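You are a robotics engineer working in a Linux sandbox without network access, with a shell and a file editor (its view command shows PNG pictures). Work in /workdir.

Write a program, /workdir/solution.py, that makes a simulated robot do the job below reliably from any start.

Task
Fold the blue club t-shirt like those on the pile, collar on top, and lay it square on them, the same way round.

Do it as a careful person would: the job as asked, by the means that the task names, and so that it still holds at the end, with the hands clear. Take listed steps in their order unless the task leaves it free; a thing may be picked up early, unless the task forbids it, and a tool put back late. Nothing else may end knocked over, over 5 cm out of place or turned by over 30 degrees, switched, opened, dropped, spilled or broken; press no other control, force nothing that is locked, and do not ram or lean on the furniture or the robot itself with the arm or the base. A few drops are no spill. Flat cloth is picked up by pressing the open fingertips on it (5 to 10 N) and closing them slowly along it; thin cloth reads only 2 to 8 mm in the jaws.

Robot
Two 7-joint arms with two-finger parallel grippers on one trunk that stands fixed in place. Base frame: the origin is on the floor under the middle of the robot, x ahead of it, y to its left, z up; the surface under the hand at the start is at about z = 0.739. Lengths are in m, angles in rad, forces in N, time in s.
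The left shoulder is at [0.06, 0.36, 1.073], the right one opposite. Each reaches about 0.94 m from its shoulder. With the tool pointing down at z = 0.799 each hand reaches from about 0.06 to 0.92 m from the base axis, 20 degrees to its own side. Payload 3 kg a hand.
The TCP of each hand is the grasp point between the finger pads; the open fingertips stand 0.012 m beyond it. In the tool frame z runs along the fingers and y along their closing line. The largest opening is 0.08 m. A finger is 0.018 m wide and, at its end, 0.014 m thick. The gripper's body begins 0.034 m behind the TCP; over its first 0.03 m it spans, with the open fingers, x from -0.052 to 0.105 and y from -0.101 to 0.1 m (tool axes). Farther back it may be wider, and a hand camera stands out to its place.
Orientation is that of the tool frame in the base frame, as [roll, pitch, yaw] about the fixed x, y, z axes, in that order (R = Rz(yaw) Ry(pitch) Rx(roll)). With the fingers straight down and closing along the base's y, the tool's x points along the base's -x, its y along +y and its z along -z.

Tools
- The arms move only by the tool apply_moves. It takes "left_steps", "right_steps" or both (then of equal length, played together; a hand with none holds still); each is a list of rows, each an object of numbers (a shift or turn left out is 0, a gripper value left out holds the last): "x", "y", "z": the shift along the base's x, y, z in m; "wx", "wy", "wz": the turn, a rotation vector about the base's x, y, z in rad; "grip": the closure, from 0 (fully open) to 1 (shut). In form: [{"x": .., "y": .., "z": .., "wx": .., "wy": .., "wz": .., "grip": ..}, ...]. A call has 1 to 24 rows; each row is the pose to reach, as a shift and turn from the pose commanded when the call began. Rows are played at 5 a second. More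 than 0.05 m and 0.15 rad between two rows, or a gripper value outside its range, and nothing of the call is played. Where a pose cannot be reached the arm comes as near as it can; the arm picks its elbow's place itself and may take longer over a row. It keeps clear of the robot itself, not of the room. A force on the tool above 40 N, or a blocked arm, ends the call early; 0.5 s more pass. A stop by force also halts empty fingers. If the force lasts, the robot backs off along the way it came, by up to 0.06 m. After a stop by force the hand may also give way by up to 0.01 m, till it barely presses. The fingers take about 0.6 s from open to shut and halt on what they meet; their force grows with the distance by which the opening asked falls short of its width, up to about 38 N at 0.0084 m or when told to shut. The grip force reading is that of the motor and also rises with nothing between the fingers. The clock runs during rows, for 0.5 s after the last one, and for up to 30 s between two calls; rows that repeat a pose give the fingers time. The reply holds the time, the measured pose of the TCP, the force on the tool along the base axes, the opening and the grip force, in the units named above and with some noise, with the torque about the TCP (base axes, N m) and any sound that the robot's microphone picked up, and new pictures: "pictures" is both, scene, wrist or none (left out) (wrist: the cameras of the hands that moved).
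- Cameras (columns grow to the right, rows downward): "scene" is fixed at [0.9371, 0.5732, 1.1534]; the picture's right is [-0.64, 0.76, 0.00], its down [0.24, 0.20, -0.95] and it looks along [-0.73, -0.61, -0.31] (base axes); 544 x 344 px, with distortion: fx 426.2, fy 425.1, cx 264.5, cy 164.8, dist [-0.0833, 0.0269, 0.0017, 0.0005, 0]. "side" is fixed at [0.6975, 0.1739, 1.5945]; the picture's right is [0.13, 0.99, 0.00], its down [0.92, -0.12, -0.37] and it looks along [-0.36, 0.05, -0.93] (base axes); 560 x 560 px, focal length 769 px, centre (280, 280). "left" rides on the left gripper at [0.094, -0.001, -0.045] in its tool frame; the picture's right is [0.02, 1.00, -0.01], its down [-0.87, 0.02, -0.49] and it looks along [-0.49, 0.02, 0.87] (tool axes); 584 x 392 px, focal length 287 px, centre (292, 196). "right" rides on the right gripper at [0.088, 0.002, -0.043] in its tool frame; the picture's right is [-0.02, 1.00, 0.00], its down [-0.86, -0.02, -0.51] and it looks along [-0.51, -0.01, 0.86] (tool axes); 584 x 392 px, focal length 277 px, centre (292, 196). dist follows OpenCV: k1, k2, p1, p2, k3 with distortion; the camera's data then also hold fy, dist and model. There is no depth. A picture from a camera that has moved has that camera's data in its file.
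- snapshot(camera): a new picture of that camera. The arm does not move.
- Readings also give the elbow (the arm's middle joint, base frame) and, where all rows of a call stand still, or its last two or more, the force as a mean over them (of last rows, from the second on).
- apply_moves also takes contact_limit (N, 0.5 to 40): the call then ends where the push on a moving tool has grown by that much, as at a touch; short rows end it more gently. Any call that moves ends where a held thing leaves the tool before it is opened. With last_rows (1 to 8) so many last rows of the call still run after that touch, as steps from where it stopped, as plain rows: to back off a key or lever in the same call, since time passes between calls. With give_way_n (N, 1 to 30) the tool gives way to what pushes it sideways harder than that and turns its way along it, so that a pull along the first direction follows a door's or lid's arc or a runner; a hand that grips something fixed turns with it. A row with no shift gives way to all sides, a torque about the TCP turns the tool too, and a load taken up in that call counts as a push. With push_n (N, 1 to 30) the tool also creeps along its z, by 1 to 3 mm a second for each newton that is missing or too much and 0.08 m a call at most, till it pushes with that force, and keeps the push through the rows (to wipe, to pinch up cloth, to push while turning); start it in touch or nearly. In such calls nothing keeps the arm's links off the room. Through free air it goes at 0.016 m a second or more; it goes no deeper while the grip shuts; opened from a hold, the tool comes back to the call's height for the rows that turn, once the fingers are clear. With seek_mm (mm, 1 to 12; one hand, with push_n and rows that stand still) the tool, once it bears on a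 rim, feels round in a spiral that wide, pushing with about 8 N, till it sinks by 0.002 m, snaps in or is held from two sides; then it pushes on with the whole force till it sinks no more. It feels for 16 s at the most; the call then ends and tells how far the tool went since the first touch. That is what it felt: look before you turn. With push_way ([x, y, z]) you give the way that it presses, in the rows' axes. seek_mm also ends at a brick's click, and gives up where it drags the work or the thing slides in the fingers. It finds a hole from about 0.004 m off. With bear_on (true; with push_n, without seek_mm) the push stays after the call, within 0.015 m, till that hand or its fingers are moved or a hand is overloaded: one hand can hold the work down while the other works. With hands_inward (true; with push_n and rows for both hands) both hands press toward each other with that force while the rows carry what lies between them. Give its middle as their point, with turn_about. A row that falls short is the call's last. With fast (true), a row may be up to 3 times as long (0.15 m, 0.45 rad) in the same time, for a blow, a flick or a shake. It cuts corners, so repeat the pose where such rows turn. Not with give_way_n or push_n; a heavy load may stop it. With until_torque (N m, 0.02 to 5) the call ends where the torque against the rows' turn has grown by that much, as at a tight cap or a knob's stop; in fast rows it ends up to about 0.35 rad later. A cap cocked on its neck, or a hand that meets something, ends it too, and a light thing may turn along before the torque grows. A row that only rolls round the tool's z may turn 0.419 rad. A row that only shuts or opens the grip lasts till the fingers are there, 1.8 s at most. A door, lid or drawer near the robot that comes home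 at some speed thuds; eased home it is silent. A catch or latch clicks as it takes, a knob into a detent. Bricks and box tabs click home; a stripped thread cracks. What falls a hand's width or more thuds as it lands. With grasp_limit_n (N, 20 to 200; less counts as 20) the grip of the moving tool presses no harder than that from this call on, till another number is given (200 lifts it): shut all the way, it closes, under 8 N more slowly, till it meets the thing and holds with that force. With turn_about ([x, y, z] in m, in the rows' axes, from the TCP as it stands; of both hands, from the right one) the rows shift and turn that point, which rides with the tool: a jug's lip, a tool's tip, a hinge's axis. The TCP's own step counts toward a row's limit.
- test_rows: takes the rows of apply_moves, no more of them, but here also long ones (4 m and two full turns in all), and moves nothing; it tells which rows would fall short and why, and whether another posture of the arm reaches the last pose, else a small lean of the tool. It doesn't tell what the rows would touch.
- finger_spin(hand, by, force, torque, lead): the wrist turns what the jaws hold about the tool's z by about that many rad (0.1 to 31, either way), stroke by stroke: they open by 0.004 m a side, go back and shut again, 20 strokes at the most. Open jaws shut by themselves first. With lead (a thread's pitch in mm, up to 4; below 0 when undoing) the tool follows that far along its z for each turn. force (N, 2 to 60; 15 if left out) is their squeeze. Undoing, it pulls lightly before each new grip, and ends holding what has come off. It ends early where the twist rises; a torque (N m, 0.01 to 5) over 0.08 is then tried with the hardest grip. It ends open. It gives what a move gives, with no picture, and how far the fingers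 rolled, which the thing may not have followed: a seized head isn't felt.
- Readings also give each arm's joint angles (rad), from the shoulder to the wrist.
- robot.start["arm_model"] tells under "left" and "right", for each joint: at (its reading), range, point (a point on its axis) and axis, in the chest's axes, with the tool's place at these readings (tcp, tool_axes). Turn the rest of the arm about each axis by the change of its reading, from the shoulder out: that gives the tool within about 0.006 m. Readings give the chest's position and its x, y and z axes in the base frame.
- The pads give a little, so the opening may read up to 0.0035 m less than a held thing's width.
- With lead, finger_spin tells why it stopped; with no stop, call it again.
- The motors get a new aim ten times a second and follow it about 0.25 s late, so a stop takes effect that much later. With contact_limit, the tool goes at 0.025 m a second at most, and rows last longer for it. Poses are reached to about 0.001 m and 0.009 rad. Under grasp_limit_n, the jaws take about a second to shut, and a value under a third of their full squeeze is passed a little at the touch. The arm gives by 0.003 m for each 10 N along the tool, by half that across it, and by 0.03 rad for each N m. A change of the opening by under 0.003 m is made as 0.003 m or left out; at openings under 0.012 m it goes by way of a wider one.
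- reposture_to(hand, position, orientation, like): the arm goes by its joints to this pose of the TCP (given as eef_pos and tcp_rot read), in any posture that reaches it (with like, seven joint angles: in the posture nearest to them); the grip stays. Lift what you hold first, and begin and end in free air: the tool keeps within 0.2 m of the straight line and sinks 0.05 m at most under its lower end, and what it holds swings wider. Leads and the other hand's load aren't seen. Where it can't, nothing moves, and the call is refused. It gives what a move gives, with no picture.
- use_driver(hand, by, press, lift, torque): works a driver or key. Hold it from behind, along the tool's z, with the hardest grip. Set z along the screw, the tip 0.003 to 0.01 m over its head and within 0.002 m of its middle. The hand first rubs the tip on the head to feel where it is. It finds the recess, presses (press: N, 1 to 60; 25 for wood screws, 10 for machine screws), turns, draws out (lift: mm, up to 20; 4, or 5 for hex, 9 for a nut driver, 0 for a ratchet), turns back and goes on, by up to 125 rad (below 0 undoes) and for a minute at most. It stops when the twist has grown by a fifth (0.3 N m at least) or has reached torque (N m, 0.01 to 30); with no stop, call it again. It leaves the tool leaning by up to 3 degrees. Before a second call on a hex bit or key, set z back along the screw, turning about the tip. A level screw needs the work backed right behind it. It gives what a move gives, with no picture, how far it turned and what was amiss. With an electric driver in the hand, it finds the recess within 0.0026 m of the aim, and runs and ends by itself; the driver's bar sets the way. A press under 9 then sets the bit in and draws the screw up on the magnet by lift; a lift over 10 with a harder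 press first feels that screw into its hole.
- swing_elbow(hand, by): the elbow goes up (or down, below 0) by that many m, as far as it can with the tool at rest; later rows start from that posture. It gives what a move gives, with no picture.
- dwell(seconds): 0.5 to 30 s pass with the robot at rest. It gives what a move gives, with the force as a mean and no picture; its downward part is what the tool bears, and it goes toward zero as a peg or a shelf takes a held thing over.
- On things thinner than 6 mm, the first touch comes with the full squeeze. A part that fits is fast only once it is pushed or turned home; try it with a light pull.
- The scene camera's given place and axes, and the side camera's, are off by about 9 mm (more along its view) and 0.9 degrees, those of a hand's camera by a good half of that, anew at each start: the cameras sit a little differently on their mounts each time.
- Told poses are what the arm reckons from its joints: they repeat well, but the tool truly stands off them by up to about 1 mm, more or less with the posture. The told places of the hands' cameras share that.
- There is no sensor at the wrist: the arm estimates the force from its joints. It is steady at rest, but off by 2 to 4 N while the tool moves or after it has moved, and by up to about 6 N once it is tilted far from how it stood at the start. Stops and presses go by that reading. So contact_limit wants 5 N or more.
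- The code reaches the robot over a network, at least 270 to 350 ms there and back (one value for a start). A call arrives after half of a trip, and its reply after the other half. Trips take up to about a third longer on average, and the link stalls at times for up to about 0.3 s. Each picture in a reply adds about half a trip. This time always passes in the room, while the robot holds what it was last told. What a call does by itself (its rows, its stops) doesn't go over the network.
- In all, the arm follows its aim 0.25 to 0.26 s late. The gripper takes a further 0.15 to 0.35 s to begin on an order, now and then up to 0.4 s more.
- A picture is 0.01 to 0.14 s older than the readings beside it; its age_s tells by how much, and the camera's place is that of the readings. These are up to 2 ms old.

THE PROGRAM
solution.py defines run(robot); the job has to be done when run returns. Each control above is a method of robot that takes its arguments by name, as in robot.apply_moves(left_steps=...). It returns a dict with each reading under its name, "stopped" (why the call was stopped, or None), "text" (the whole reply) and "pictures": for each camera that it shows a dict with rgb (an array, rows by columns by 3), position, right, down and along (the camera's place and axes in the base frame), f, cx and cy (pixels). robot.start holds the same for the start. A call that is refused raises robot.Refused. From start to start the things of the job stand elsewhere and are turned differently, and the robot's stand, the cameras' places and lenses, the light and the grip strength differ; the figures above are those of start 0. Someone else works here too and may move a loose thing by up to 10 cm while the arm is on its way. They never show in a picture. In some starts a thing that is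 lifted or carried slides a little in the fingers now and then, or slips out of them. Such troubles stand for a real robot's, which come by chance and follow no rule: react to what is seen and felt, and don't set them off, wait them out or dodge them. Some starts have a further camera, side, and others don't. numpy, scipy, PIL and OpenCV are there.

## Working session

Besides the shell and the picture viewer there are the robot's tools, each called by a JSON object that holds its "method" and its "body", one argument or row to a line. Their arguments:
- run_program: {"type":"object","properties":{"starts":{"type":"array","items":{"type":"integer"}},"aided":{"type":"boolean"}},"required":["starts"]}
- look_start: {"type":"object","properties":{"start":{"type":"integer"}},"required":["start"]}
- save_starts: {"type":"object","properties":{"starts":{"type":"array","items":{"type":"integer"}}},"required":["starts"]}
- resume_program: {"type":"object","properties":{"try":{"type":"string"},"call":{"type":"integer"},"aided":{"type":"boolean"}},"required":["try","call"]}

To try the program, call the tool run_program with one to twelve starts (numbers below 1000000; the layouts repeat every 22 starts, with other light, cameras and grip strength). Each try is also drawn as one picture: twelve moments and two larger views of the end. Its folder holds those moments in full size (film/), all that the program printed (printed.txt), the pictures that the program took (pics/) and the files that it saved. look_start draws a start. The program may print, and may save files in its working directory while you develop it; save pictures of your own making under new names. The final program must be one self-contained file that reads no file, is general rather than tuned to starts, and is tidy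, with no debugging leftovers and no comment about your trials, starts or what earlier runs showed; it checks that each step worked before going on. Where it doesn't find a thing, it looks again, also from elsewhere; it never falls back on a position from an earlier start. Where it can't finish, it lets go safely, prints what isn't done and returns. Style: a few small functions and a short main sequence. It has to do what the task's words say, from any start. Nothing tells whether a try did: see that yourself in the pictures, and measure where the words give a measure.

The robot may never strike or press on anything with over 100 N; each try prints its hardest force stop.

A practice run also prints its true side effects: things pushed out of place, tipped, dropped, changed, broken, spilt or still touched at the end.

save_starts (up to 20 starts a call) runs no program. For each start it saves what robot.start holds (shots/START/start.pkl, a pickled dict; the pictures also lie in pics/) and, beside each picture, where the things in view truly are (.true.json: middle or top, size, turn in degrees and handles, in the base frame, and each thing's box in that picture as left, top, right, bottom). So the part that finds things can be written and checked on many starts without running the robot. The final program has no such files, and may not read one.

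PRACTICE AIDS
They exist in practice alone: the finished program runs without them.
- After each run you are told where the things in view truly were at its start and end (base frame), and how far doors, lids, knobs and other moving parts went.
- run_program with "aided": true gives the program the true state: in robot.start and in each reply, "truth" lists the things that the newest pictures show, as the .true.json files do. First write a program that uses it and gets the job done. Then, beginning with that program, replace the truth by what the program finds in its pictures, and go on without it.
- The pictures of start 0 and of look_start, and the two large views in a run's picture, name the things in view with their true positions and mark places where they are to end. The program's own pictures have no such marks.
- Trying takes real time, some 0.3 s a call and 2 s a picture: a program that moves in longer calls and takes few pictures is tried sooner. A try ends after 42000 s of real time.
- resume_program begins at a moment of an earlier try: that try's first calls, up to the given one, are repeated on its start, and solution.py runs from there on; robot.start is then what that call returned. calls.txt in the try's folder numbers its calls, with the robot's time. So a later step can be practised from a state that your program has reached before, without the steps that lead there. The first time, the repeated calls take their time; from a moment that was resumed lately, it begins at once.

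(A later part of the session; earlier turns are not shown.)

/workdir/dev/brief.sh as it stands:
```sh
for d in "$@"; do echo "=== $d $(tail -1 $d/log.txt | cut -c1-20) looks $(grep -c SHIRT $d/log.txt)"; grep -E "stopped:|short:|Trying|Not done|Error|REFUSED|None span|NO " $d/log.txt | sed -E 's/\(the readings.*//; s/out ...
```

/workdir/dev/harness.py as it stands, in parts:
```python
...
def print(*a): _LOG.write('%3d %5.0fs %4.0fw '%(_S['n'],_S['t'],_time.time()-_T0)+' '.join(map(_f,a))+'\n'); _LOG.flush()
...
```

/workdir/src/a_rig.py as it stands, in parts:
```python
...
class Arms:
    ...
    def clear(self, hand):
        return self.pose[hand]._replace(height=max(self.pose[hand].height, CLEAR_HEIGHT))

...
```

{"method": "run_program", "body": {
  "starts": [0,1,4,5,6,8,9,11,14,16,18,24],
  "aided": true
}}

```text
start 0: the program ran to its end; ended at 666 s after 239 calls; force stops 0; side effects: none; picture: runs/023_start0/film.png
truly, at the start (base frame, m): blue club t-shirt middle [0.573, 0.074, 0.769], its own corners (two of the hem, then the upper outer ends) [[0.498, 0.045, 0.741], [0.581, 0.044, 0.744], [0.613, -0.003, 0.74], [0.476, 0.114, 0.74]], the middle of its top edge [0.668, 0.111, 0.748], 18% lying open; folded club t-shirt middle [0.701, -0.213, 0.77], turned -92.0 degrees; folded club t-shirt middle [0.711, -0.225, 0.749], turned -94.0 degrees
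truly, at the end (base frame, m): blue club t-shirt middle [0.573, 0.074, 0.769], its own corners (two of the hem, then the upper outer ends) [[0.498, 0.045, 0.741], [0.581, 0.044, 0.744], [0.613, -0.003, 0.74], [0.476, 0.114, 0.74]], the middle of its top edge [0.668, 0.111, 0.748], 18% lying open; folded club t-shirt middle [0.701, -0.213, 0.77], turned -92.0 degrees

start 1: the program ran to its end; ended at 690 s after 262 calls; force stops 0; side effects: none; picture: runs/023_start1/film.png
truly, at the start (base frame, m): blue club t-shirt middle [0.552, -0.111, 0.766], its own corners (two of the hem, then the upper outer ends) [[0.493, -0.056, 0.738], [0.528, -0.131, 0.741], [0.501, -0.181, 0.737], [0.545, -0.006, 0.737]], the middle of its top edge [0.627, -0.179, 0.746], 18% lying open; folded club t-shirt middle [0.468, -0.538, 0.767], turned -86.0 degrees; folded club t-shirt middle [0.482, -0.539, 0.747], turned -88.0 degrees
truly, at the end (base frame, m): blue club t-shirt middle [0.54, -0.134, 0.765], its own corners (two of the hem, then the upper outer ends) [[0.493, -0.056, 0.738], [0.527, -0.132, 0.742], [0.5, -0.181, 0.737], [0.545, -0.006, 0.737]], the middle of its top edge [0.626, -0.186, 0.746], 20% lying open

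start 4: the program ran to its end; ended at 607 s after 222 calls; force stops 0; side effects: none; picture: runs/023_start4/film.png
truly, at the start (base frame, m): blue club t-shirt middle [0.557, 0.055, 0.762], its own corners (two of the hem, then the upper outer ends) [[0.478, 0.07, 0.734], [0.548, 0.026, 0.737], [0.551, -0.031, 0.733], [0.495, 0.14, 0.733]], the middle of its top edge [0.657, 0.038, 0.742], 18% lying open; folded club t-shirt middle [0.412, -0.363, 0.763], turned -88.0 degrees; folded club t-shirt middle [0.426, -0.364, 0.743], turned -91.0 degrees
truly, at the end (base frame, m): blue club t-shirt middle [0.557, 0.055, 0.762], its own corners (two of the hem, then the upper outer ends) [[0.478, 0.07, 0.734], [0.548, 0.026, 0.737], [0.551, -0.031, 0.733], [0.495, 0.14, 0.733]], the middle of its top edge [0.657, 0.038, 0.742], 18% lying open; folded club t-shirt middle [0.412, -0.363, 0.763], turned -88.0 degrees

start 5: the program ran to its end; ended at 359 s after 127 calls; force stops 0; side effects: none; picture: runs/023_start5/film.png
truly, at the start (base frame, m): blue club t-shirt middle [0.829, 0.027, 0.77], its own corners (two of the hem, then the upper outer ends) [[0.901, -0.009, 0.741], [0.845, 0.053, 0.744], [0.857, 0.108, 0.741], [0.865, -0.072, 0.741]], the middle of its top edge [0.737, 0.07, 0.749], 18% lying open; folded club t-shirt middle [0.854, 0.348, 0.771], turned 94.0 degrees; folded club t-shirt middle [0.841, 0.352, 0.75], turned 92.0 degrees
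truly, at the end (base frame, m): blue club t-shirt middle [0.829, 0.027, 0.77], its own corners (two of the hem, then the upper outer ends) [[0.901, -0.009, 0.741], [0.845, 0.053, 0.744], [0.857, 0.108, 0.741], [0.865, -0.072, 0.741]], the middle of its top edge [0.737, 0.07, 0.749], 18% lying open

start 6: the program ran to its end; ended at 275 s after 115 calls; force stops 0; side effects: none; picture: runs/023_start6/film.png
truly, at the start (base frame, m): blue club t-shirt middle [0.717, -0.053, 0.766], its own corners (two of the hem, then the upper outer ends) [[0.651, -0.007, 0.738], [0.696, -0.076, 0.741], [0.675, -0.129, 0.737], [0.697, 0.05, 0.737]], the middle of its top edge [0.801, -0.112, 0.745], 18% lying open; folded club t-shirt middle [0.68, -0.377, 0.767], turned -79.0 degrees; folded club t-shirt middle [0.692, -0.383, 0.746], turned -82.0 degrees
truly, at the end (base frame, m): blue club t-shirt middle [0.717, -0.053, 0.766], its own corners (two of the hem, then the upper outer ends) [[0.651, -0.007, 0.738], [0.696, -0.076, 0.741], [0.675, -0.129, 0.737], [0.697, 0.05, 0.737]], the middle of its top edge [0.801, -0.112, 0.745], 18% lying open

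start 8: the program ran to its end; ended at 655 s after 243 calls; force stops 0; side effects: none; picture: runs/023_start8/film.png
truly, at the start (base frame, m): blue club t-shirt middle [0.552, 0.139, 0.761], its own corners (two of the hem, then the upper outer ends) [[0.473, 0.156, 0.732], [0.542, 0.11, 0.735], [0.544, 0.053, 0.732], [0.492, 0.226, 0.732]], the middle of its top edge [0.652, 0.119, 0.74], 18% lying open; folded club t-shirt middle [0.587, -0.272, 0.762], turned -105.0 degrees; folded club t-shirt middle [0.593, -0.277, 0.741], turned -108.0 degrees
truly, at the end (base frame, m): blue club t-shirt middle [0.552, 0.139, 0.761], its own corners (two of the hem, then the upper outer ends) [[0.473, 0.156, 0.732], [0.542, 0.11, 0.735], [0.544, 0.053, 0.732], [0.492, 0.226, 0.732]], the middle of its top edge [0.652, 0.119, 0.74], 18% lying open; folded club t-shirt middle [0.587, -0.272, 0.762], turned -105.0 degrees

start 9: the program ran to its end; ended at 677 s after 240 calls; force stops 0; side effects: none; picture: runs/023_start9/film.png
truly, at the start (base frame, m): blue club t-shirt middle [0.497, 0.12, 0.763], its own corners (two of the hem, then the upper outer ends) [[0.436, 0.172, 0.735], [0.475, 0.099, 0.738], [0.45, 0.048, 0.734], [0.485, 0.224, 0.734]], the middle of its top edge [0.576, 0.055, 0.742], 18% lying open; folded club t-shirt middle [0.615, -0.188, 0.764], turned -101.0 degrees; folded club t-shirt middle [0.623, -0.204, 0.743], turned -104.0 degrees
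truly, at the end (base frame, m): blue club t-shirt middle [0.497, 0.12, 0.763], its own corners (two of the hem, then the upper outer ends) [[0.436, 0.172, 0.735], [0.475, 0.099, 0.738], [0.45, 0.048, 0.734], [0.485, 0.224, 0.734]], the middle of its top edge [0.576, 0.055, 0.742], 18% lying open

start 11: the program ran to its end; ended at 283 s after 133 calls; force stops 0; side effects: none; picture: runs/023_start11/film.png
truly, at the start (base frame, m): blue club t-shirt middle [0.856, -0.018, 0.772], its own corners (two of the hem, then the upper outer ends) [[0.793, 0.031, 0.744], [0.834, -0.04, 0.747], [0.811, -0.092, 0.743], [0.841, 0.086, 0.743]], the middle of its top edge [0.937, -0.08, 0.752], 18% lying open; folded club t-shirt middle [0.676, -0.295, 0.773], turned -80.0 degrees; folded club t-shirt middle [0.688, -0.298, 0.753], turned -82.0 degrees
truly, at the end (base frame, m): blue club t-shirt middle [0.856, -0.018, 0.772], its own corners (two of the hem, then the upper outer ends) [[0.793, 0.031, 0.744], [0.834, -0.04, 0.747], [0.811, -0.092, 0.743], [0.841, 0.086, 0.743]], the middle of its top edge [0.937, -0.08, 0.752], 18% lying open

start 14: the program ran to its end; ended at 737 s after 287 calls; force stops 0; side effects: none; picture: runs/023_start14/film.png
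truly, at the start (base frame, m): blue club t-shirt middle [0.551, 0.092, 0.76], its own corners (two of the hem, then the upper outer ends) [[0.473, 0.112, 0.732], [0.54, 0.063, 0.735], [0.539, 0.006, 0.731], [0.496, 0.181, 0.731]], the middle of its top edge [0.65, 0.067, 0.74], 18% lying open; folded club t-shirt middle [0.623, -0.19, 0.761], turned -42.0 degrees; folded club t-shirt middle [0.635, -0.188, 0.741], turned -45.0 degrees
truly, at the end (base frame, m): blue club t-shirt middle [0.551, 0.092, 0.76], its own corners (two of the hem, then the upper outer ends) [[0.473, 0.112, 0.732], [0.54, 0.063, 0.735], [0.539, 0.006, 0.731], [0.496, 0.181, 0.731]], the middle of its top edge [0.65, 0.067, 0.74], 18% lying open; folded club t-shirt middle [0.623, -0.19, 0.761], turned -42.0 degrees

start 16: the program ran to its end; ended at 654 s after 249 calls; force stops 0; side effects: none; picture: runs/023_start16/film.png
truly, at the start (base frame, m): blue club t-shirt middle [0.516, 0.14, 0.769], its own corners (two of the hem, then the upper outer ends) [[0.44, 0.167, 0.74], [0.503, 0.112, 0.743], [0.497, 0.056, 0.74], [0.468, 0.233, 0.74]], the middle of its top edge [0.613, 0.108, 0.748], 18% lying open; folded club t-shirt middle [0.564, -0.224, 0.77], turned -83.0 degrees; folded club t-shirt middle [0.577, -0.228, 0.749], turned -85.0 degrees
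truly, at the end (base frame, m): blue club t-shirt middle [0.516, 0.14, 0.769], its own corners (two of the hem, then the upper outer ends) [[0.44, 0.167, 0.74], [0.503, 0.112, 0.743], [0.497, 0.056, 0.74], [0.468, 0.233, 0.74]], the middle of its top edge [0.613, 0.108, 0.748], 18% lying open; folded club t-shirt middle [0.564, -0.224, 0.77], turned -83.0 degrees

start 18: the program ran to its end; ended at 593 s after 217 calls; force stops 0; side effects: none; picture: runs/023_start18/film.png
truly, at the start (base frame, m): blue club t-shirt middle [0.561, -0.061, 0.774], its own corners (two of the hem, then the upper outer ends) [[0.481, -0.069, 0.745], [0.56, -0.092, 0.748], [0.579, -0.145, 0.745], [0.477, 0.003, 0.745]], the middle of its top edge [0.662, -0.049, 0.753], 18% lying open; folded club t-shirt middle [0.505, -0.353, 0.775], turned -78.0 degrees; folded club t-shirt middle [0.519, -0.352, 0.754], turned -80.0 degrees
truly, at the end (base frame, m): blue club t-shirt middle [0.561, -0.061, 0.774], its own corners (two of the hem, then the upper outer ends) [[0.481, -0.069, 0.745], [0.56, -0.092, 0.748], [0.579, -0.145, 0.745], [0.477, 0.003, 0.745]], the middle of its top edge [0.662, -0.049, 0.753], 18% lying open; folded club t-shirt middle [0.505, -0.353, 0.775], turned -78.0 degrees

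start 24: the program ran to its end; ended at 563 s after 195 calls; force stops 0; side effects: none; picture: runs/023_start24/film.png
truly, at the start (base frame, m): blue club t-shirt middle [0.73, 0.012, 0.774], its own corners (two of the hem, then the upper outer ends) [[0.81, 0.004, 0.745], [0.737, 0.042, 0.748], [0.728, 0.098, 0.745], [0.8, -0.067, 0.745]], the middle of its top edge [0.629, 0.019, 0.753], 17% lying open; folded club t-shirt middle [0.682, 0.404, 0.775], turned 78.0 degrees; folded club t-shirt middle [0.674, 0.412, 0.754], turned 75.0 degrees
truly, at the end (base frame, m): blue club t-shirt middle [0.73, 0.012, 0.774], its own corners (two of the hem, then the upper outer ends) [[0.81, 0.004, 0.745], [0.737, 0.042, 0.748], [0.728, 0.098, 0.745], [0.8, -0.067, 0.745]], the middle of its top edge [0.629, 0.019, 0.753], 17% lying open; folded club t-shirt middle [0.682, 0.404, 0.775], turned 78.0 degrees
```

```bash
cd /workdir && bash dev/brief.sh runs/023* | cut -c1-170; grep -h astray runs/023*/log.txt | awk '{printf "%s ", $NF}'
```

```text
=== runs/023_start0 239   666s  377w END looks 0
=== runs/023_start1 262   689s  490w END looks 0
214 short: test_rows left hand would fall short (row 3: the arm would meet the other arm; short by 0.134 m and 0.925 rad
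215 short: test_rows left hand would fall short (row 3: the arm would meet the other arm; short by 0.134 m and 0.925 rad
216 short: test_rows left hand would fall short (row 3: the arm would meet the other arm; short by 0.134 m and 0.925 rad
217 short: test_rows left hand would fall short (row 3: the arm would meet the other arm; short by 0.134 m and 0.925 rad
218 short: test_rows left hand would fall short (row 3: the arm would meet the other arm; short by 0.134 m and 0.925 rad
219 short: test_rows left hand would fall short (row 3: the arm would meet the other arm; short by 0.134 m and 0.925 rad
220 short: test_rows left hand would fall short (row 3: the arm would meet the other arm; short by 0.134 m and 0.925 rad
221 short: test_rows left hand would fall short (row 3: the arm would meet the other arm; short by 0.134 m and 0.925 rad
221 lay None span 0.389
259 short: apply_moves left hand  (row 7: the arm would meet the other arm; short by 0.008 m and 0.0 rad)
259 Trying again an arm fell short
260 short: apply_moves left hand  (row 16: the arm would meet the robot's body; short by 0.019 m and 0.0 rad)
=== runs/023_start11 133   283s  201w END looks 0
 37 short: test_rows left hand would fall short (row 3: the arm would meet the other arm; short by 0.079 m and 0.209 rad
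 37 short: test_rows right hand would fall short (row 3: the arm would meet the other arm; short by 0.047 m and 0.349 rad
 38 short: test_rows left hand would fall short (row 3: the arm would meet the other arm; short by 0.079 m and 0.209 rad
 38 short: test_rows right hand would fall short (row 3: the arm would meet the other arm; short by 0.047 m and 0.349 rad
 39 short: test_rows left hand would fall short (row 3: the arm would meet the other arm; short by 0.079 m and 0.209 rad
 39 short: test_rows right hand would fall short (row 3: the arm would meet the other arm; short by 0.047 m and 0.349 rad
 40 short: test_rows left hand would fall short (row 3: the arm would meet the other arm; short by 0.079 m and 0.209 rad
 40 short: test_rows right hand would fall short (row 3: the arm would meet the other arm; short by 0.047 m and 0.349 rad
 41 short: test_rows left hand would fall short (row 3: the arm would meet the other arm; short by 0.079 m and 0.209 rad
 41 short: test_rows right hand would fall short (row 3: the arm would meet the other arm; short by 0.047 m and 0.349 rad
 42 short: test_rows left hand would fall short (row 3: the arm would meet the other arm; short by 0.079 m and 0.209 rad
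 42 short: test_rows right hand would fall short (row 3: the arm would meet the other arm; short by 0.047 m and 0.349 rad
 43 short: test_rows left hand would fall short (row 3: the arm would meet the other arm; short by 0.079 m and 0.209 rad
 43 short: test_rows right hand would fall short (row 3: the arm would meet the other arm; short by 0.047 m and 0.349 rad
 44 short: test_rows left hand would fall short (row 3: the arm would meet the other arm; short by 0.079 m and 0.209 rad
 44 short: test_rows right hand would fall short (row 3: the arm would meet the other arm; short by 0.047 m and 0.349 rad
 44 lay None span 0.231
 45 short: test_rows left hand would fall short (row 2: the arm would meet the other arm; short by 0.078 m and 0.332 rad
 45 short: test_rows right hand would fall short (row 2: the arm would meet the other arm; short by 0.031 m and 0.017 rad
 46 short: test_rows left hand would fall short (row 2: the arm would meet the other arm; short by 0.078 m and 0.332 rad
 46 short: test_rows right hand would fall short (row 2: the arm would meet the other arm; short by 0.031 m and 0.017 rad
 47 short: test_rows left hand would fall short (row 2: the arm would meet the other arm; short by 0.078 m and 0.332 rad
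 47 short: test_rows right hand would fall short (row 2: the arm would meet the other arm; short by 0.031 m and 0.017 rad
 48 short: test_rows left hand would fall short (row 2: the arm would meet the other arm; short by 0.078 m and 0.332 rad
 48 short: test_rows right hand would fall short (row 2: the arm would meet the other arm; short by 0.031 m and 0.017 rad
 49 short: test_rows left hand would fall short (row 2: the arm would meet the other arm; short by 0.078 m and 0.332 rad
 49 short: test_rows right hand would fall short (row 2: the arm would meet the other arm; short by 0.031 m and 0.017 rad
 50 short: test_rows left hand would fall short (row 2: the arm would meet the other arm; short by 0.078 m and 0.332 rad
 50 short: test_rows right hand would fall short (row 2: the arm would meet the other arm; short by 0.031 m and 0.017 rad
 51 short: test_rows left hand would fall short (row 2: the arm would meet the other arm; short by 0.078 m and 0.332 rad
 51 short: test_rows right hand would fall short (row 2: the arm would meet the other arm; short by 0.031 m and 0.017 rad
 52 short: test_rows left hand would fall short (row 2: the arm would meet the other arm; short by 0.078 m and 0.332 rad
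 52 short: test_rows right hand would fall short (row 2: the arm would meet the other arm; short by 0.031 m and 0.017 rad
 52 lay None span 0.231
 52 NO FOLD
 72 REFUSED apply_moves row 14 steps farther than a row can; nothing moved
 72 Trying again row 14 steps farther than a row can; nothing moved
 96 short: test_rows left hand would fall short (row 3: the arm would meet the other arm; short by 0.083 m and 0.227 rad
 96 short: test_rows right hand would fall short (row 3: the arm would meet the other arm; short by 0.073 m and 0.541 rad
 97 short: test_rows left hand would fall short (row 3: the arm would meet the other arm; short by 0.083 m and 0.227 rad
 97 short: test_rows right hand would fall short (row 3: the arm would meet the other arm; short by 0.073 m and 0.541 rad
 98 short: test_rows left hand would fall short (row 3: the arm would meet the other arm; short by 0.083 m and 0.227 rad
 98 short: test_rows right hand would fall short (row 3: the arm would meet the other arm; short by 0.073 m and 0.541 rad
 99 short: test_rows left hand would fall short (row 3: the arm would meet the other arm; short by 0.083 m and 0.227 rad
 99 short: test_rows right hand would fall short (row 3: the arm would meet the other arm; short by 0.073 m and 0.541 rad
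100 short: test_rows left hand would fall short (row 3: the arm would meet the other arm; short by 0.083 m and 0.227 rad
100 short: test_rows right hand would fall short (row 3: the arm would meet the other arm; short by 0.073 m and 0.541 rad
101 short: test_rows left hand would fall short (row 3: the arm would meet the other arm; short by 0.083 m and 0.227 rad
101 short: test_rows right hand would fall short (row 3: the arm would meet the other arm; short by 0.073 m and 0.541 rad
102 short: test_rows left hand would fall short (row 3: the arm would meet the other arm; short by 0.083 m and 0.227 rad
102 short: test_rows right hand would fall short (row 3: the arm would meet the other arm; short by 0.073 m and 0.541 rad
103 short: test_rows left hand would fall short (row 3: the arm would meet the other arm; short by 0.083 m and 0.227 rad
103 short: test_rows right hand would fall short (row 3: the arm would meet the other arm; short by 0.073 m and 0.541 rad
103 lay None span 0.231
104 short: test_rows left hand would fall short (row 2: the arm would meet the other arm; short by 0.066 m and 0.262 rad
104 short: test_rows right hand would fall short (row 2: the arm would meet the other arm; short by 0.059 m and 0.017 rad
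105 short: test_rows left hand would fall short (row 2: the arm would meet the other arm; short by 0.066 m and 0.262 rad
105 short: test_rows right hand would fall short (row 2: the arm would meet the other arm; short by 0.059 m and 0.017 rad
106 short: test_rows left hand would fall short (row 2: the arm would meet the other arm; short by 0.066 m and 0.262 rad
106 short: test_rows right hand would fall short (row 2: the arm would meet the other arm; short by 0.059 m and 0.017 rad
107 short: test_rows left hand would fall short (row 2: the arm would meet the other arm; short by 0.066 m and 0.262 rad
107 short: test_rows right hand would fall short (row 2: the arm would meet the other arm; short by 0.059 m and 0.017 rad
108 short: test_rows left hand would fall short (row 2: the arm would meet the other arm; short by 0.066 m and 0.262 rad
108 short: test_rows right hand would fall short (row 2: the arm would meet the other arm; short by 0.059 m and 0.017 rad
109 short: test_rows left hand would fall short (row 2: the arm would meet the other arm; short by 0.066 m and 0.262 rad
109 short: test_rows right hand would fall short (row 2: the arm would meet the other arm; short by 0.059 m and 0.017 rad
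110 short: test_rows left hand would fall short (row 2: the arm would meet the other arm; short by 0.066 m and 0.262 rad
110 short: test_rows right hand would fall short (row 2: the arm would meet the other arm; short by 0.059 m and 0.017 rad
111 short: test_rows left hand would fall short (row 2: the arm would meet the other arm; short by 0.066 m and 0.262 rad
111 short: test_rows right hand would fall short (row 2: the arm would meet the other arm; short by 0.059 m and 0.017 rad
111 lay None span 0.231
111 NO FOLD
131 REFUSED apply_moves row 14 steps farther than a row can; nothing moved
131 Trying again row 14 steps farther than a row can; nothing moved
=== runs/023_start14 287   737s  408w END looks 0
=== runs/023_start16 249   654s  388w END looks 0
=== runs/023_start18 217   592s  361w END looks 0
101 short: test_rows left hand would fall short (row 13: the arm would meet the other arm; short by 0.005 m and 0.0 rad; no clear posture reaches the last pose from here;
101 lay None span 0.145
101 NO HALF
176 short: apply_moves left hand  (row 4: joint 1 at its end (1 is at the shoulder); short by 0.033 m and 0.122 rad)
=== runs/023_start24 195   563s  319w END looks 0
=== runs/023_start4 222   607s  355w END looks 0
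 39 short: test_rows left hand would fall short (row 2: the arm would meet the other arm; short by 0.081 m and 0.157 rad
 39 short: test_rows right hand would fall short (row 2: the arm would meet the other arm; short by 0.007 m and 0.157 rad
 40 short: test_rows left hand would fall short (row 2: the arm would meet the other arm; short by 0.081 m and 0.157 rad
 40 short: test_rows right hand would fall short (row 2: the arm would meet the other arm; short by 0.007 m and 0.157 rad
 55 short: test_rows left hand would fall short (row 2: the arm would meet the other arm; short by 0.005 m and 0.017 rad
158 short: test_rows left hand would fall short (row 2: the arm would meet the other arm; short by 0.06 m and 0.14 rad
158 short: test_rows right hand would fall short (row 2: the arm would meet the other arm; short by 0.005 m and 0.105 rad
159 short: test_rows left hand would fall short (row 2: the arm would meet the other arm; short by 0.06 m and 0.14 rad
159 short: test_rows right hand would fall short (row 2: the arm would meet the other arm; short by 0.005 m and 0.105 rad
160 short: test_rows right hand would fall short (row 1: joint 2, 4 at its end (1 is at the shoulder); short by 0.097 m and 0.105 rad
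161 short: test_rows left hand would fall short (row 2: the arm would meet the other arm; short by 0.06 m and 0.14 rad
161 short: test_rows right hand would fall short (row 2: the arm would meet the other arm; short by 0.005 m and 0.105 rad
162 short: test_rows left hand would fall short (row 2: the arm would meet the other arm; short by 0.06 m and 0.14 rad
162 short: test_rows right hand would fall short (row 2: the arm would meet the other arm; short by 0.005 m and 0.105 rad
163 short: test_rows left hand would fall short (row 2: the arm would meet the other arm; short by 0.06 m and 0.14 rad
163 short: test_rows right hand would fall short (row 2: the arm would meet the other arm; short by 0.005 m and 0.105 rad
164 short: test_rows right hand would fall short (row 1: joint 2, 4 at its end (1 is at the shoulder); short by 0.097 m and 0.105 rad
165 short: test_rows left hand would fall short (row 2: the arm would meet the other arm; short by 0.06 m and 0.14 rad
165 short: test_rows right hand would fall short (row 2: the arm would meet the other arm; short by 0.005 m and 0.105 rad
166 short: test_rows left hand would fall short (row 2: the arm would meet the other arm; short by 0.06 m and 0.14 rad
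166 short: test_rows right hand would fall short (row 2: the arm would meet the other arm; short by 0.005 m and 0.105 rad
167 short: test_rows left hand would fall short (row 2: the arm would meet the other arm; short by 0.06 m and 0.14 rad
167 short: test_rows right hand would fall short (row 2: the arm would meet the other arm; short by 0.005 m and 0.105 rad
168 short: test_rows right hand would fall short (row 1: joint 2, 4 at its end (1 is at the shoulder); short by 0.097 m and 0.105 rad
169 short: test_rows left hand would fall short (row 2: the arm would meet the other arm; short by 0.06 m and 0.14 rad
169 short: test_rows right hand would fall short (row 2: the arm would meet the other arm; short by 0.005 m and 0.105 rad
171 short: test_rows right hand would fall short (row 13: the arm would meet the other arm; short by 0.023 m and 0.0 rad; no clear posture reaches the last pose from here
171 lay None span 0.145
171 NO HALF
=== runs/023_start5 127   359s  212w END looks 0
106 stopped: stopped in row 7 (right hand): the arm was blocked (forearm on something outside); the commanded pose is now the measured one
108 stopped: stopped in row 3 (right hand): the arm was blocked (forearm on something outside); the commanded pose is now the measured one
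109 stopped: stopped (right hand): the arm was blocked (forearm on something outside); the commanded pose is now the measured one
110 stopped: stopped in row 9 (right hand): the arm was blocked (forearm on something outside); the commanded pose is now the measured one
110 Trying again stopped in row 9 (right hand): the arm was blocked (forearm on something outside); the commanded pose is now the measured one
116 stopped: stopped in row 12 (right hand): the arm was blocked; the commanded pose is now the measured one
116 Trying again stopped in row 12 (right hand): the arm was blocked; the commanded pose is now the measured one
118 stopped: stopped in row 3 (right hand): the arm was blocked; the commanded pose is now the measured one
119 stopped: stopped (right hand): the arm was blocked (forearm on something outside); the commanded pose is now the measured one
121 stopped: stopped in row 7 (right hand): the arm was blocked; the commanded pose is now the measured one
124 stopped: stopped in row 3 (right hand): the arm was blocked; the commanded pose is now the measured one
124 Trying again stopped in row 3 (right hand): the arm was blocked; the commanded pose is now the measured one
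126 stopped: stopped in row 3 (right hand): the arm was blocked (forearm on something outside); the commanded pose is now the measured one
=== runs/023_start6 115   275s  176w END looks 0
 17 short: test_rows left hand would fall short (row 15: joint 2 at its end (1 is at the shoulder); short by 0.012 m and 0.157 rad
 23 REFUSED apply_moves row 15 steps farther than a row can; nothing moved
 23 Trying again row 15 steps farther than a row can; nothing moved
 40 short: test_rows left hand would fall short (row 3: the arm would meet the other arm; short by 0.107 m and 0.768 rad
 41 short: test_rows left hand would fall short (row 3: the arm would meet the other arm; short by 0.107 m and 0.768 rad
 42 short: test_rows left hand would fall short (row 3: the arm would meet the other arm; short by 0.107 m and 0.768 rad
 43 short: test_rows left hand would fall short (row 3: the arm would meet the other arm; short by 0.107 m and 0.768 rad
 44 short: test_rows left hand would fall short (row 3: the arm would meet the other arm; short by 0.107 m and 0.768 rad
 45 short: test_rows left hand would fall short (row 3: the arm would meet the other arm; short by 0.107 m and 0.768 rad
 46 short: test_rows left hand would fall short (row 3: the arm would meet the other arm; short by 0.107 m and 0.768 rad
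 47 short: test_rows left hand would fall short (row 3: the arm would meet the other arm; short by 0.107 m and 0.768 rad
 47 lay None span 0.231
 48 short: test_rows left hand would fall short (row 2: the arm would meet the other arm; short by 0.121 m and 0.035 rad
 48 short: test_rows right hand would fall short (row 2: the arm would meet the other arm; short by 0.106 m and 0.489 rad
 49 short: test_rows left hand would fall short (row 2: the arm would meet the other arm; short by 0.121 m and 0.035 rad
 49 short: test_rows right hand would fall short (row 2: the arm would meet the other arm; short by 0.106 m and 0.489 rad
 50 short: test_rows left hand would fall short (row 2: the arm would meet the other arm; short by 0.121 m and 0.035 rad
 50 short: test_rows right hand would fall short (row 2: the arm would meet the other arm; short by 0.106 m and 0.489 rad
 51 short: test_rows left hand would fall short (row 2: the arm would meet the other arm; short by 0.121 m and 0.035 rad
 51 short: test_rows right hand would fall short (row 2: the arm would meet the other arm; short by 0.106 m and 0.489 rad
 52 short: test_rows left hand would fall short (row 2: the arm would meet the other arm; short by 0.121 m and 0.035 rad
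 52 short: test_rows right hand would fall short (row 2: the arm would meet the other arm; short by 0.106 m and 0.489 rad
 53 short: test_rows left hand would fall short (row 2: the arm would meet the other arm; short by 0.121 m and 0.035 rad
 53 short: test_rows right hand would fall short (row 2: the arm would meet the other arm; short by 0.106 m and 0.489 rad
 54 short: test_rows left hand would fall short (row 2: the arm would meet the other arm; short by 0.121 m and 0.035 rad
 54 short: test_rows right hand would fall short (row 2: the arm would meet the other arm; short by 0.106 m and 0.489 rad
 55 short: test_rows left hand would fall short (row 2: the arm would meet the other arm; short by 0.121 m and 0.035 rad
 55 short: test_rows right hand would fall short (row 2: the arm would meet the other arm; short by 0.106 m and 0.489 rad
 55 lay None span 0.231
 55 NO FOLD
107 short: test_rows left hand would fall short (row 15: the arm is stretched; short by 0.017 m and 0.227 rad
113 REFUSED apply_moves row 16 steps farther than a row can; nothing moved
113 Trying again row 16 steps farther than a row can; nothing moved
=== runs/023_start8 243   655s  375w END looks 0
=== runs/023_start9 240   677s  387w END looks 0
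214 short: apply_moves left hand  (row 4: joint 1 at its end (1 is at the shoulder); short by 0.049 m and 0.175 rad)
238 short: apply_moves left hand  (row 17: joint 1 at its end (1 is at the shoulder); short by 0.019 m and 0.035 rad)
238 Trying again an arm fell short
1.242 5.133 2.281 0.330 0.705 3.884 0.365 6.995 6.325 1.944 1.843 3.167 2.706 5.918 6.262 1.080 1.315 7.563 0.567 0.567 1.336 0.882 0.694 7.104 3.226 0.691 1.983 6.475 0.134 2.187 7.918 2.531 4.186 0.443 0.220 1.751 
```

```bash
cd /workdir && cat > dev/brief.sh <<'E'
for d in "$@"; do echo "=== $d $(tail -1 $d/log.txt | cut -c1-20) looks $(grep -c SHIRT $d/log.txt)"; grep -E "stopped:|short:|Trying|Not done|Error|REFUSED|None span|NO " $d/log.txt | sed -E 's/\(the readings.*//; s/; the commanded.*//; s/out of reach, approached as far as the arm can//; s/; another posture.*//; s/; no clear.*//; s/ +[0-9]+s +[0-9]+w +/ /; s/: row [0-9, ]+\(/ (/; s/ \(1 is at the shoulder\)//; s/hand would fall short//; s/the arm would //' | awk '{k=($3=="test_rows")?"t":NR; if(k!=p) print; p=k}' | cut -c1-140 | head -${N:-12}; done
E
sed -n '/^ 9[0-9]/,/^112/p' runs/023_start5/log.txt | cut -c1-150; grep -E "^(10[0-9]|11[0-9]) " runs/023_start5/joints.txt | cut -c1-4,99-190; python3 - <<'E'
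import glob,numpy as np
for f in sorted(glob.glob('runs/023*/joints.txt')):
    out=[]
    for l in open(f):
        for h,p in zip('lr',l[10:].split('|')):
            pos=np.array(p.split('q')[0].split(),float); q=np.array(p.split('q')[1].split('F')[0].split(),float)
            if abs(pos[0]-.38)<.005 and abs(abs(pos[1])-.33)<.005: out.append((h,round(q[0],1),round(q[2],1),round(q[4],1)))
    print(f[9:16],[[ (o[1],o[2]) for o in out if o[0]==h][::12] for h in 'l'].__repr__().replace('np.float64','').replace('((','(').replace('), (',' '))
E
```

```text
 90   254s  153w   = True
 90   254s  154w strip P[(0.549,-0.151) 120]
 90   254s  154w > halve_onto_pile
 91   258s  156w pile P[(0.853,0.350) -178]
 91   258s  156w > push_pile
 97   273s  164w   = True
 98   278s  166w pile P[(0.711,0.131) 140]
100   281s  169w   lay Lay[(0.784,0.069) line -42 back 138 [0.245 0.312]] span 0.145
102   288s  172w   pinch {l:[(0.620,-0.110) 0.025 -2.618 -0.360] r:[(0.478,-0.192) 0.025 0.524 -0.360]}
105   300s  178w   = True
106   303s  180w    stopped: stopped in row 7 (right hand): the arm was blocked (forearm on something outside); the commanded pose is now the measured
108   311s  184w    stopped: stopped in row 3 (right hand): the arm was blocked (forearm on something outside); the commanded pose is now the measured
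109   316s  187w    stopped: stopped (right hand): the arm was blocked (forearm on something outside); the commanded pose is now the measured one
110   320s  189w    stopped: stopped in row 9 (right hand): the arm was blocked (forearm on something outside); the commanded pose is now the measured
110   320s  189w Trying again stopped in row 9 (right hand): the arm was blocked (forearm on something outside); the commanded pose is now the measure
112   324s  192w REP 2
101  0.477 -0.191  0.940 q -0.21 -0.17  0.69  2.74  0.62  0.21 -0.61 F   0  -1  -2 w 50.0
102  0.478 -0.193  0.835 q -0.02  0.25  0.45  2.74  0.33 -0.19 -0.47 F   0   0   1 w 50.0
103  0.552  0.176  1.122 q  0.07  0.51  0.94  1.57 -0.53  0.92  0.29 F  -2   0  -1 w 50.0
104  0.732  0.012  0.882 q -0.08  0.94  0.72  1.51 -0.70  0.61  0.01 F  -0   1  -2 w 50.0
105  0.774 -0.025  0.931 q -0.14  0.93  0.76  1.40 -0.62  0.73 -0.13 F  -1   0  -2 w 30.1
106  0.551 -0.191  1.061 q -1.50  0.44  1.88  2.25 -0.38  0.94 -0.66 F  -0   2  -1 w 79.8
107  0.551 -0.191  1.061 q -1.50  0.44  1.88  2.25 -0.39  0.95 -0.66 F  -1   1   1 w 79.8
108  0.540 -0.196  1.061 q -1.60  0.43  1.97  2.29 -0.36  0.93 -0.68 F   1   2  -2 w 79.8
109  0.382 -0.335  1.177 q  1.08 -1.06 -0.62  2.46 -0.61  1.62 -0.81 F   0  -0  -0 w 79.8
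110  0.381 -0.333  1.170 q  1.02 -1.03 -0.60  2.48 -0.56  1.58 -0.87 F  -1   0  -2 w 79.8
111  0.381 -0.333  1.170 q  1.02 -1.03 -0.60  2.48 -0.56  1.58 -0.87 F   0   2  -2 w 79.8
112  0.380 -0.330  1.160 q  1.03 -1.02 -0.64  2.49 -0.54  1.57 -0.91 F  -1   2  -1 w 79.8
114  0.430 -0.200  0.940 q  1.18 -0.36 -0.86  2.75 -0.42  0.56 -0.05 F  -0   0  -1 w 39.9
115  0.431 -0.199  0.835 q  1.38  0.17 -0.84  2.73  0.73  0.23 -0.90 F   0   1  -0 w 39.9
116  0.409 -0.281  1.242 q  1.16 -0.92 -0.61  2.26 -0.43  1.56 -0.37 F  -0  -0  -2 w 39.9
117  0.410 -0.280  1.240 q  1.16 -0.91 -0.61  2.26 -0.43  1.56 -0.38 F  -0   1  -1 w 39.9
118  0.401 -0.294  1.240 q  1.13 -0.95 -0.60  2.28 -0.44  1.58 -0.39 F  -0   0  -1 w 39.9
119  0.398 -0.297  1.229 q  1.06 -0.93 -0.57  2.32 -0.41  1.56 -0.48 F  -0   1  -0 w 39.9
start0/ [[(0.1 -0.0) 0.1 0.0) -0.3 0.3) -0.2 0.2) -0.1 0.2) 0.3 -0.2) 0.4 -0.2))]]
start1/ [[(0.3 -0.2) 0.5 -0.3) 0.7 -0.5) 0.7 -0.5) 1.0 -0.6) 1.0 -0.6) 0.5 -0.3) -1.7 2.4) -1.9 2.4) -1.9 2.4))]]
start11 [[(0.1 -0.0) 0.1 0.0) -0.4 0.4))]]
start14 [[(0.1 0.0) 0.0 0.0) 0.2 -0.0) 0.4 -0.3) -0.0 0.1) -0.0 0.1) -0.2 0.2) 0.0 0.0) 0.0 0.0) 0.2 -0.1) 0.3 -0.2))]]
start16 [[(0.1 -0.0) 0.2 -0.0) 0.5 -0.3) 0.3 -0.2) 0.2 -0.1) 0.2 -0.1) 0.6 -0.4) 2.4 -2.5))]]
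start18 [[(0.2 -0.1) -0.2 0.2) 2.3 -2.5) 2.0 -2.4) 2.0 -2.4) 1.4 -0.8) 0.3 -0.2))]]
start24 [[(0.1 -0.0))]]
start4/ [[(0.2 -0.1) 0.2 -0.0) -0.2 0.2) -0.1 0.1) -0.2 0.3) -0.3 0.3))]]
start5/ [[(0.1 0.0) -0.2 0.3))]]
start6/ [[(0.1 -0.0) -2.0 2.4))]]
start8/ [[(0.1 -0.0) 0.3 -0.1) 0.4 -0.2) -2.0 2.5) -0.4 0.3) -0.3 0.3) -0.3 0.3) -0.1 0.2))]]
start9/ [[(0.1 0.0) 0.0 0.0) 0.4 -0.3) 0.6 -0.4) 0.6 -0.4) 0.7 -0.4) 1.0 -0.6) 1.4 -0.8))]]
```

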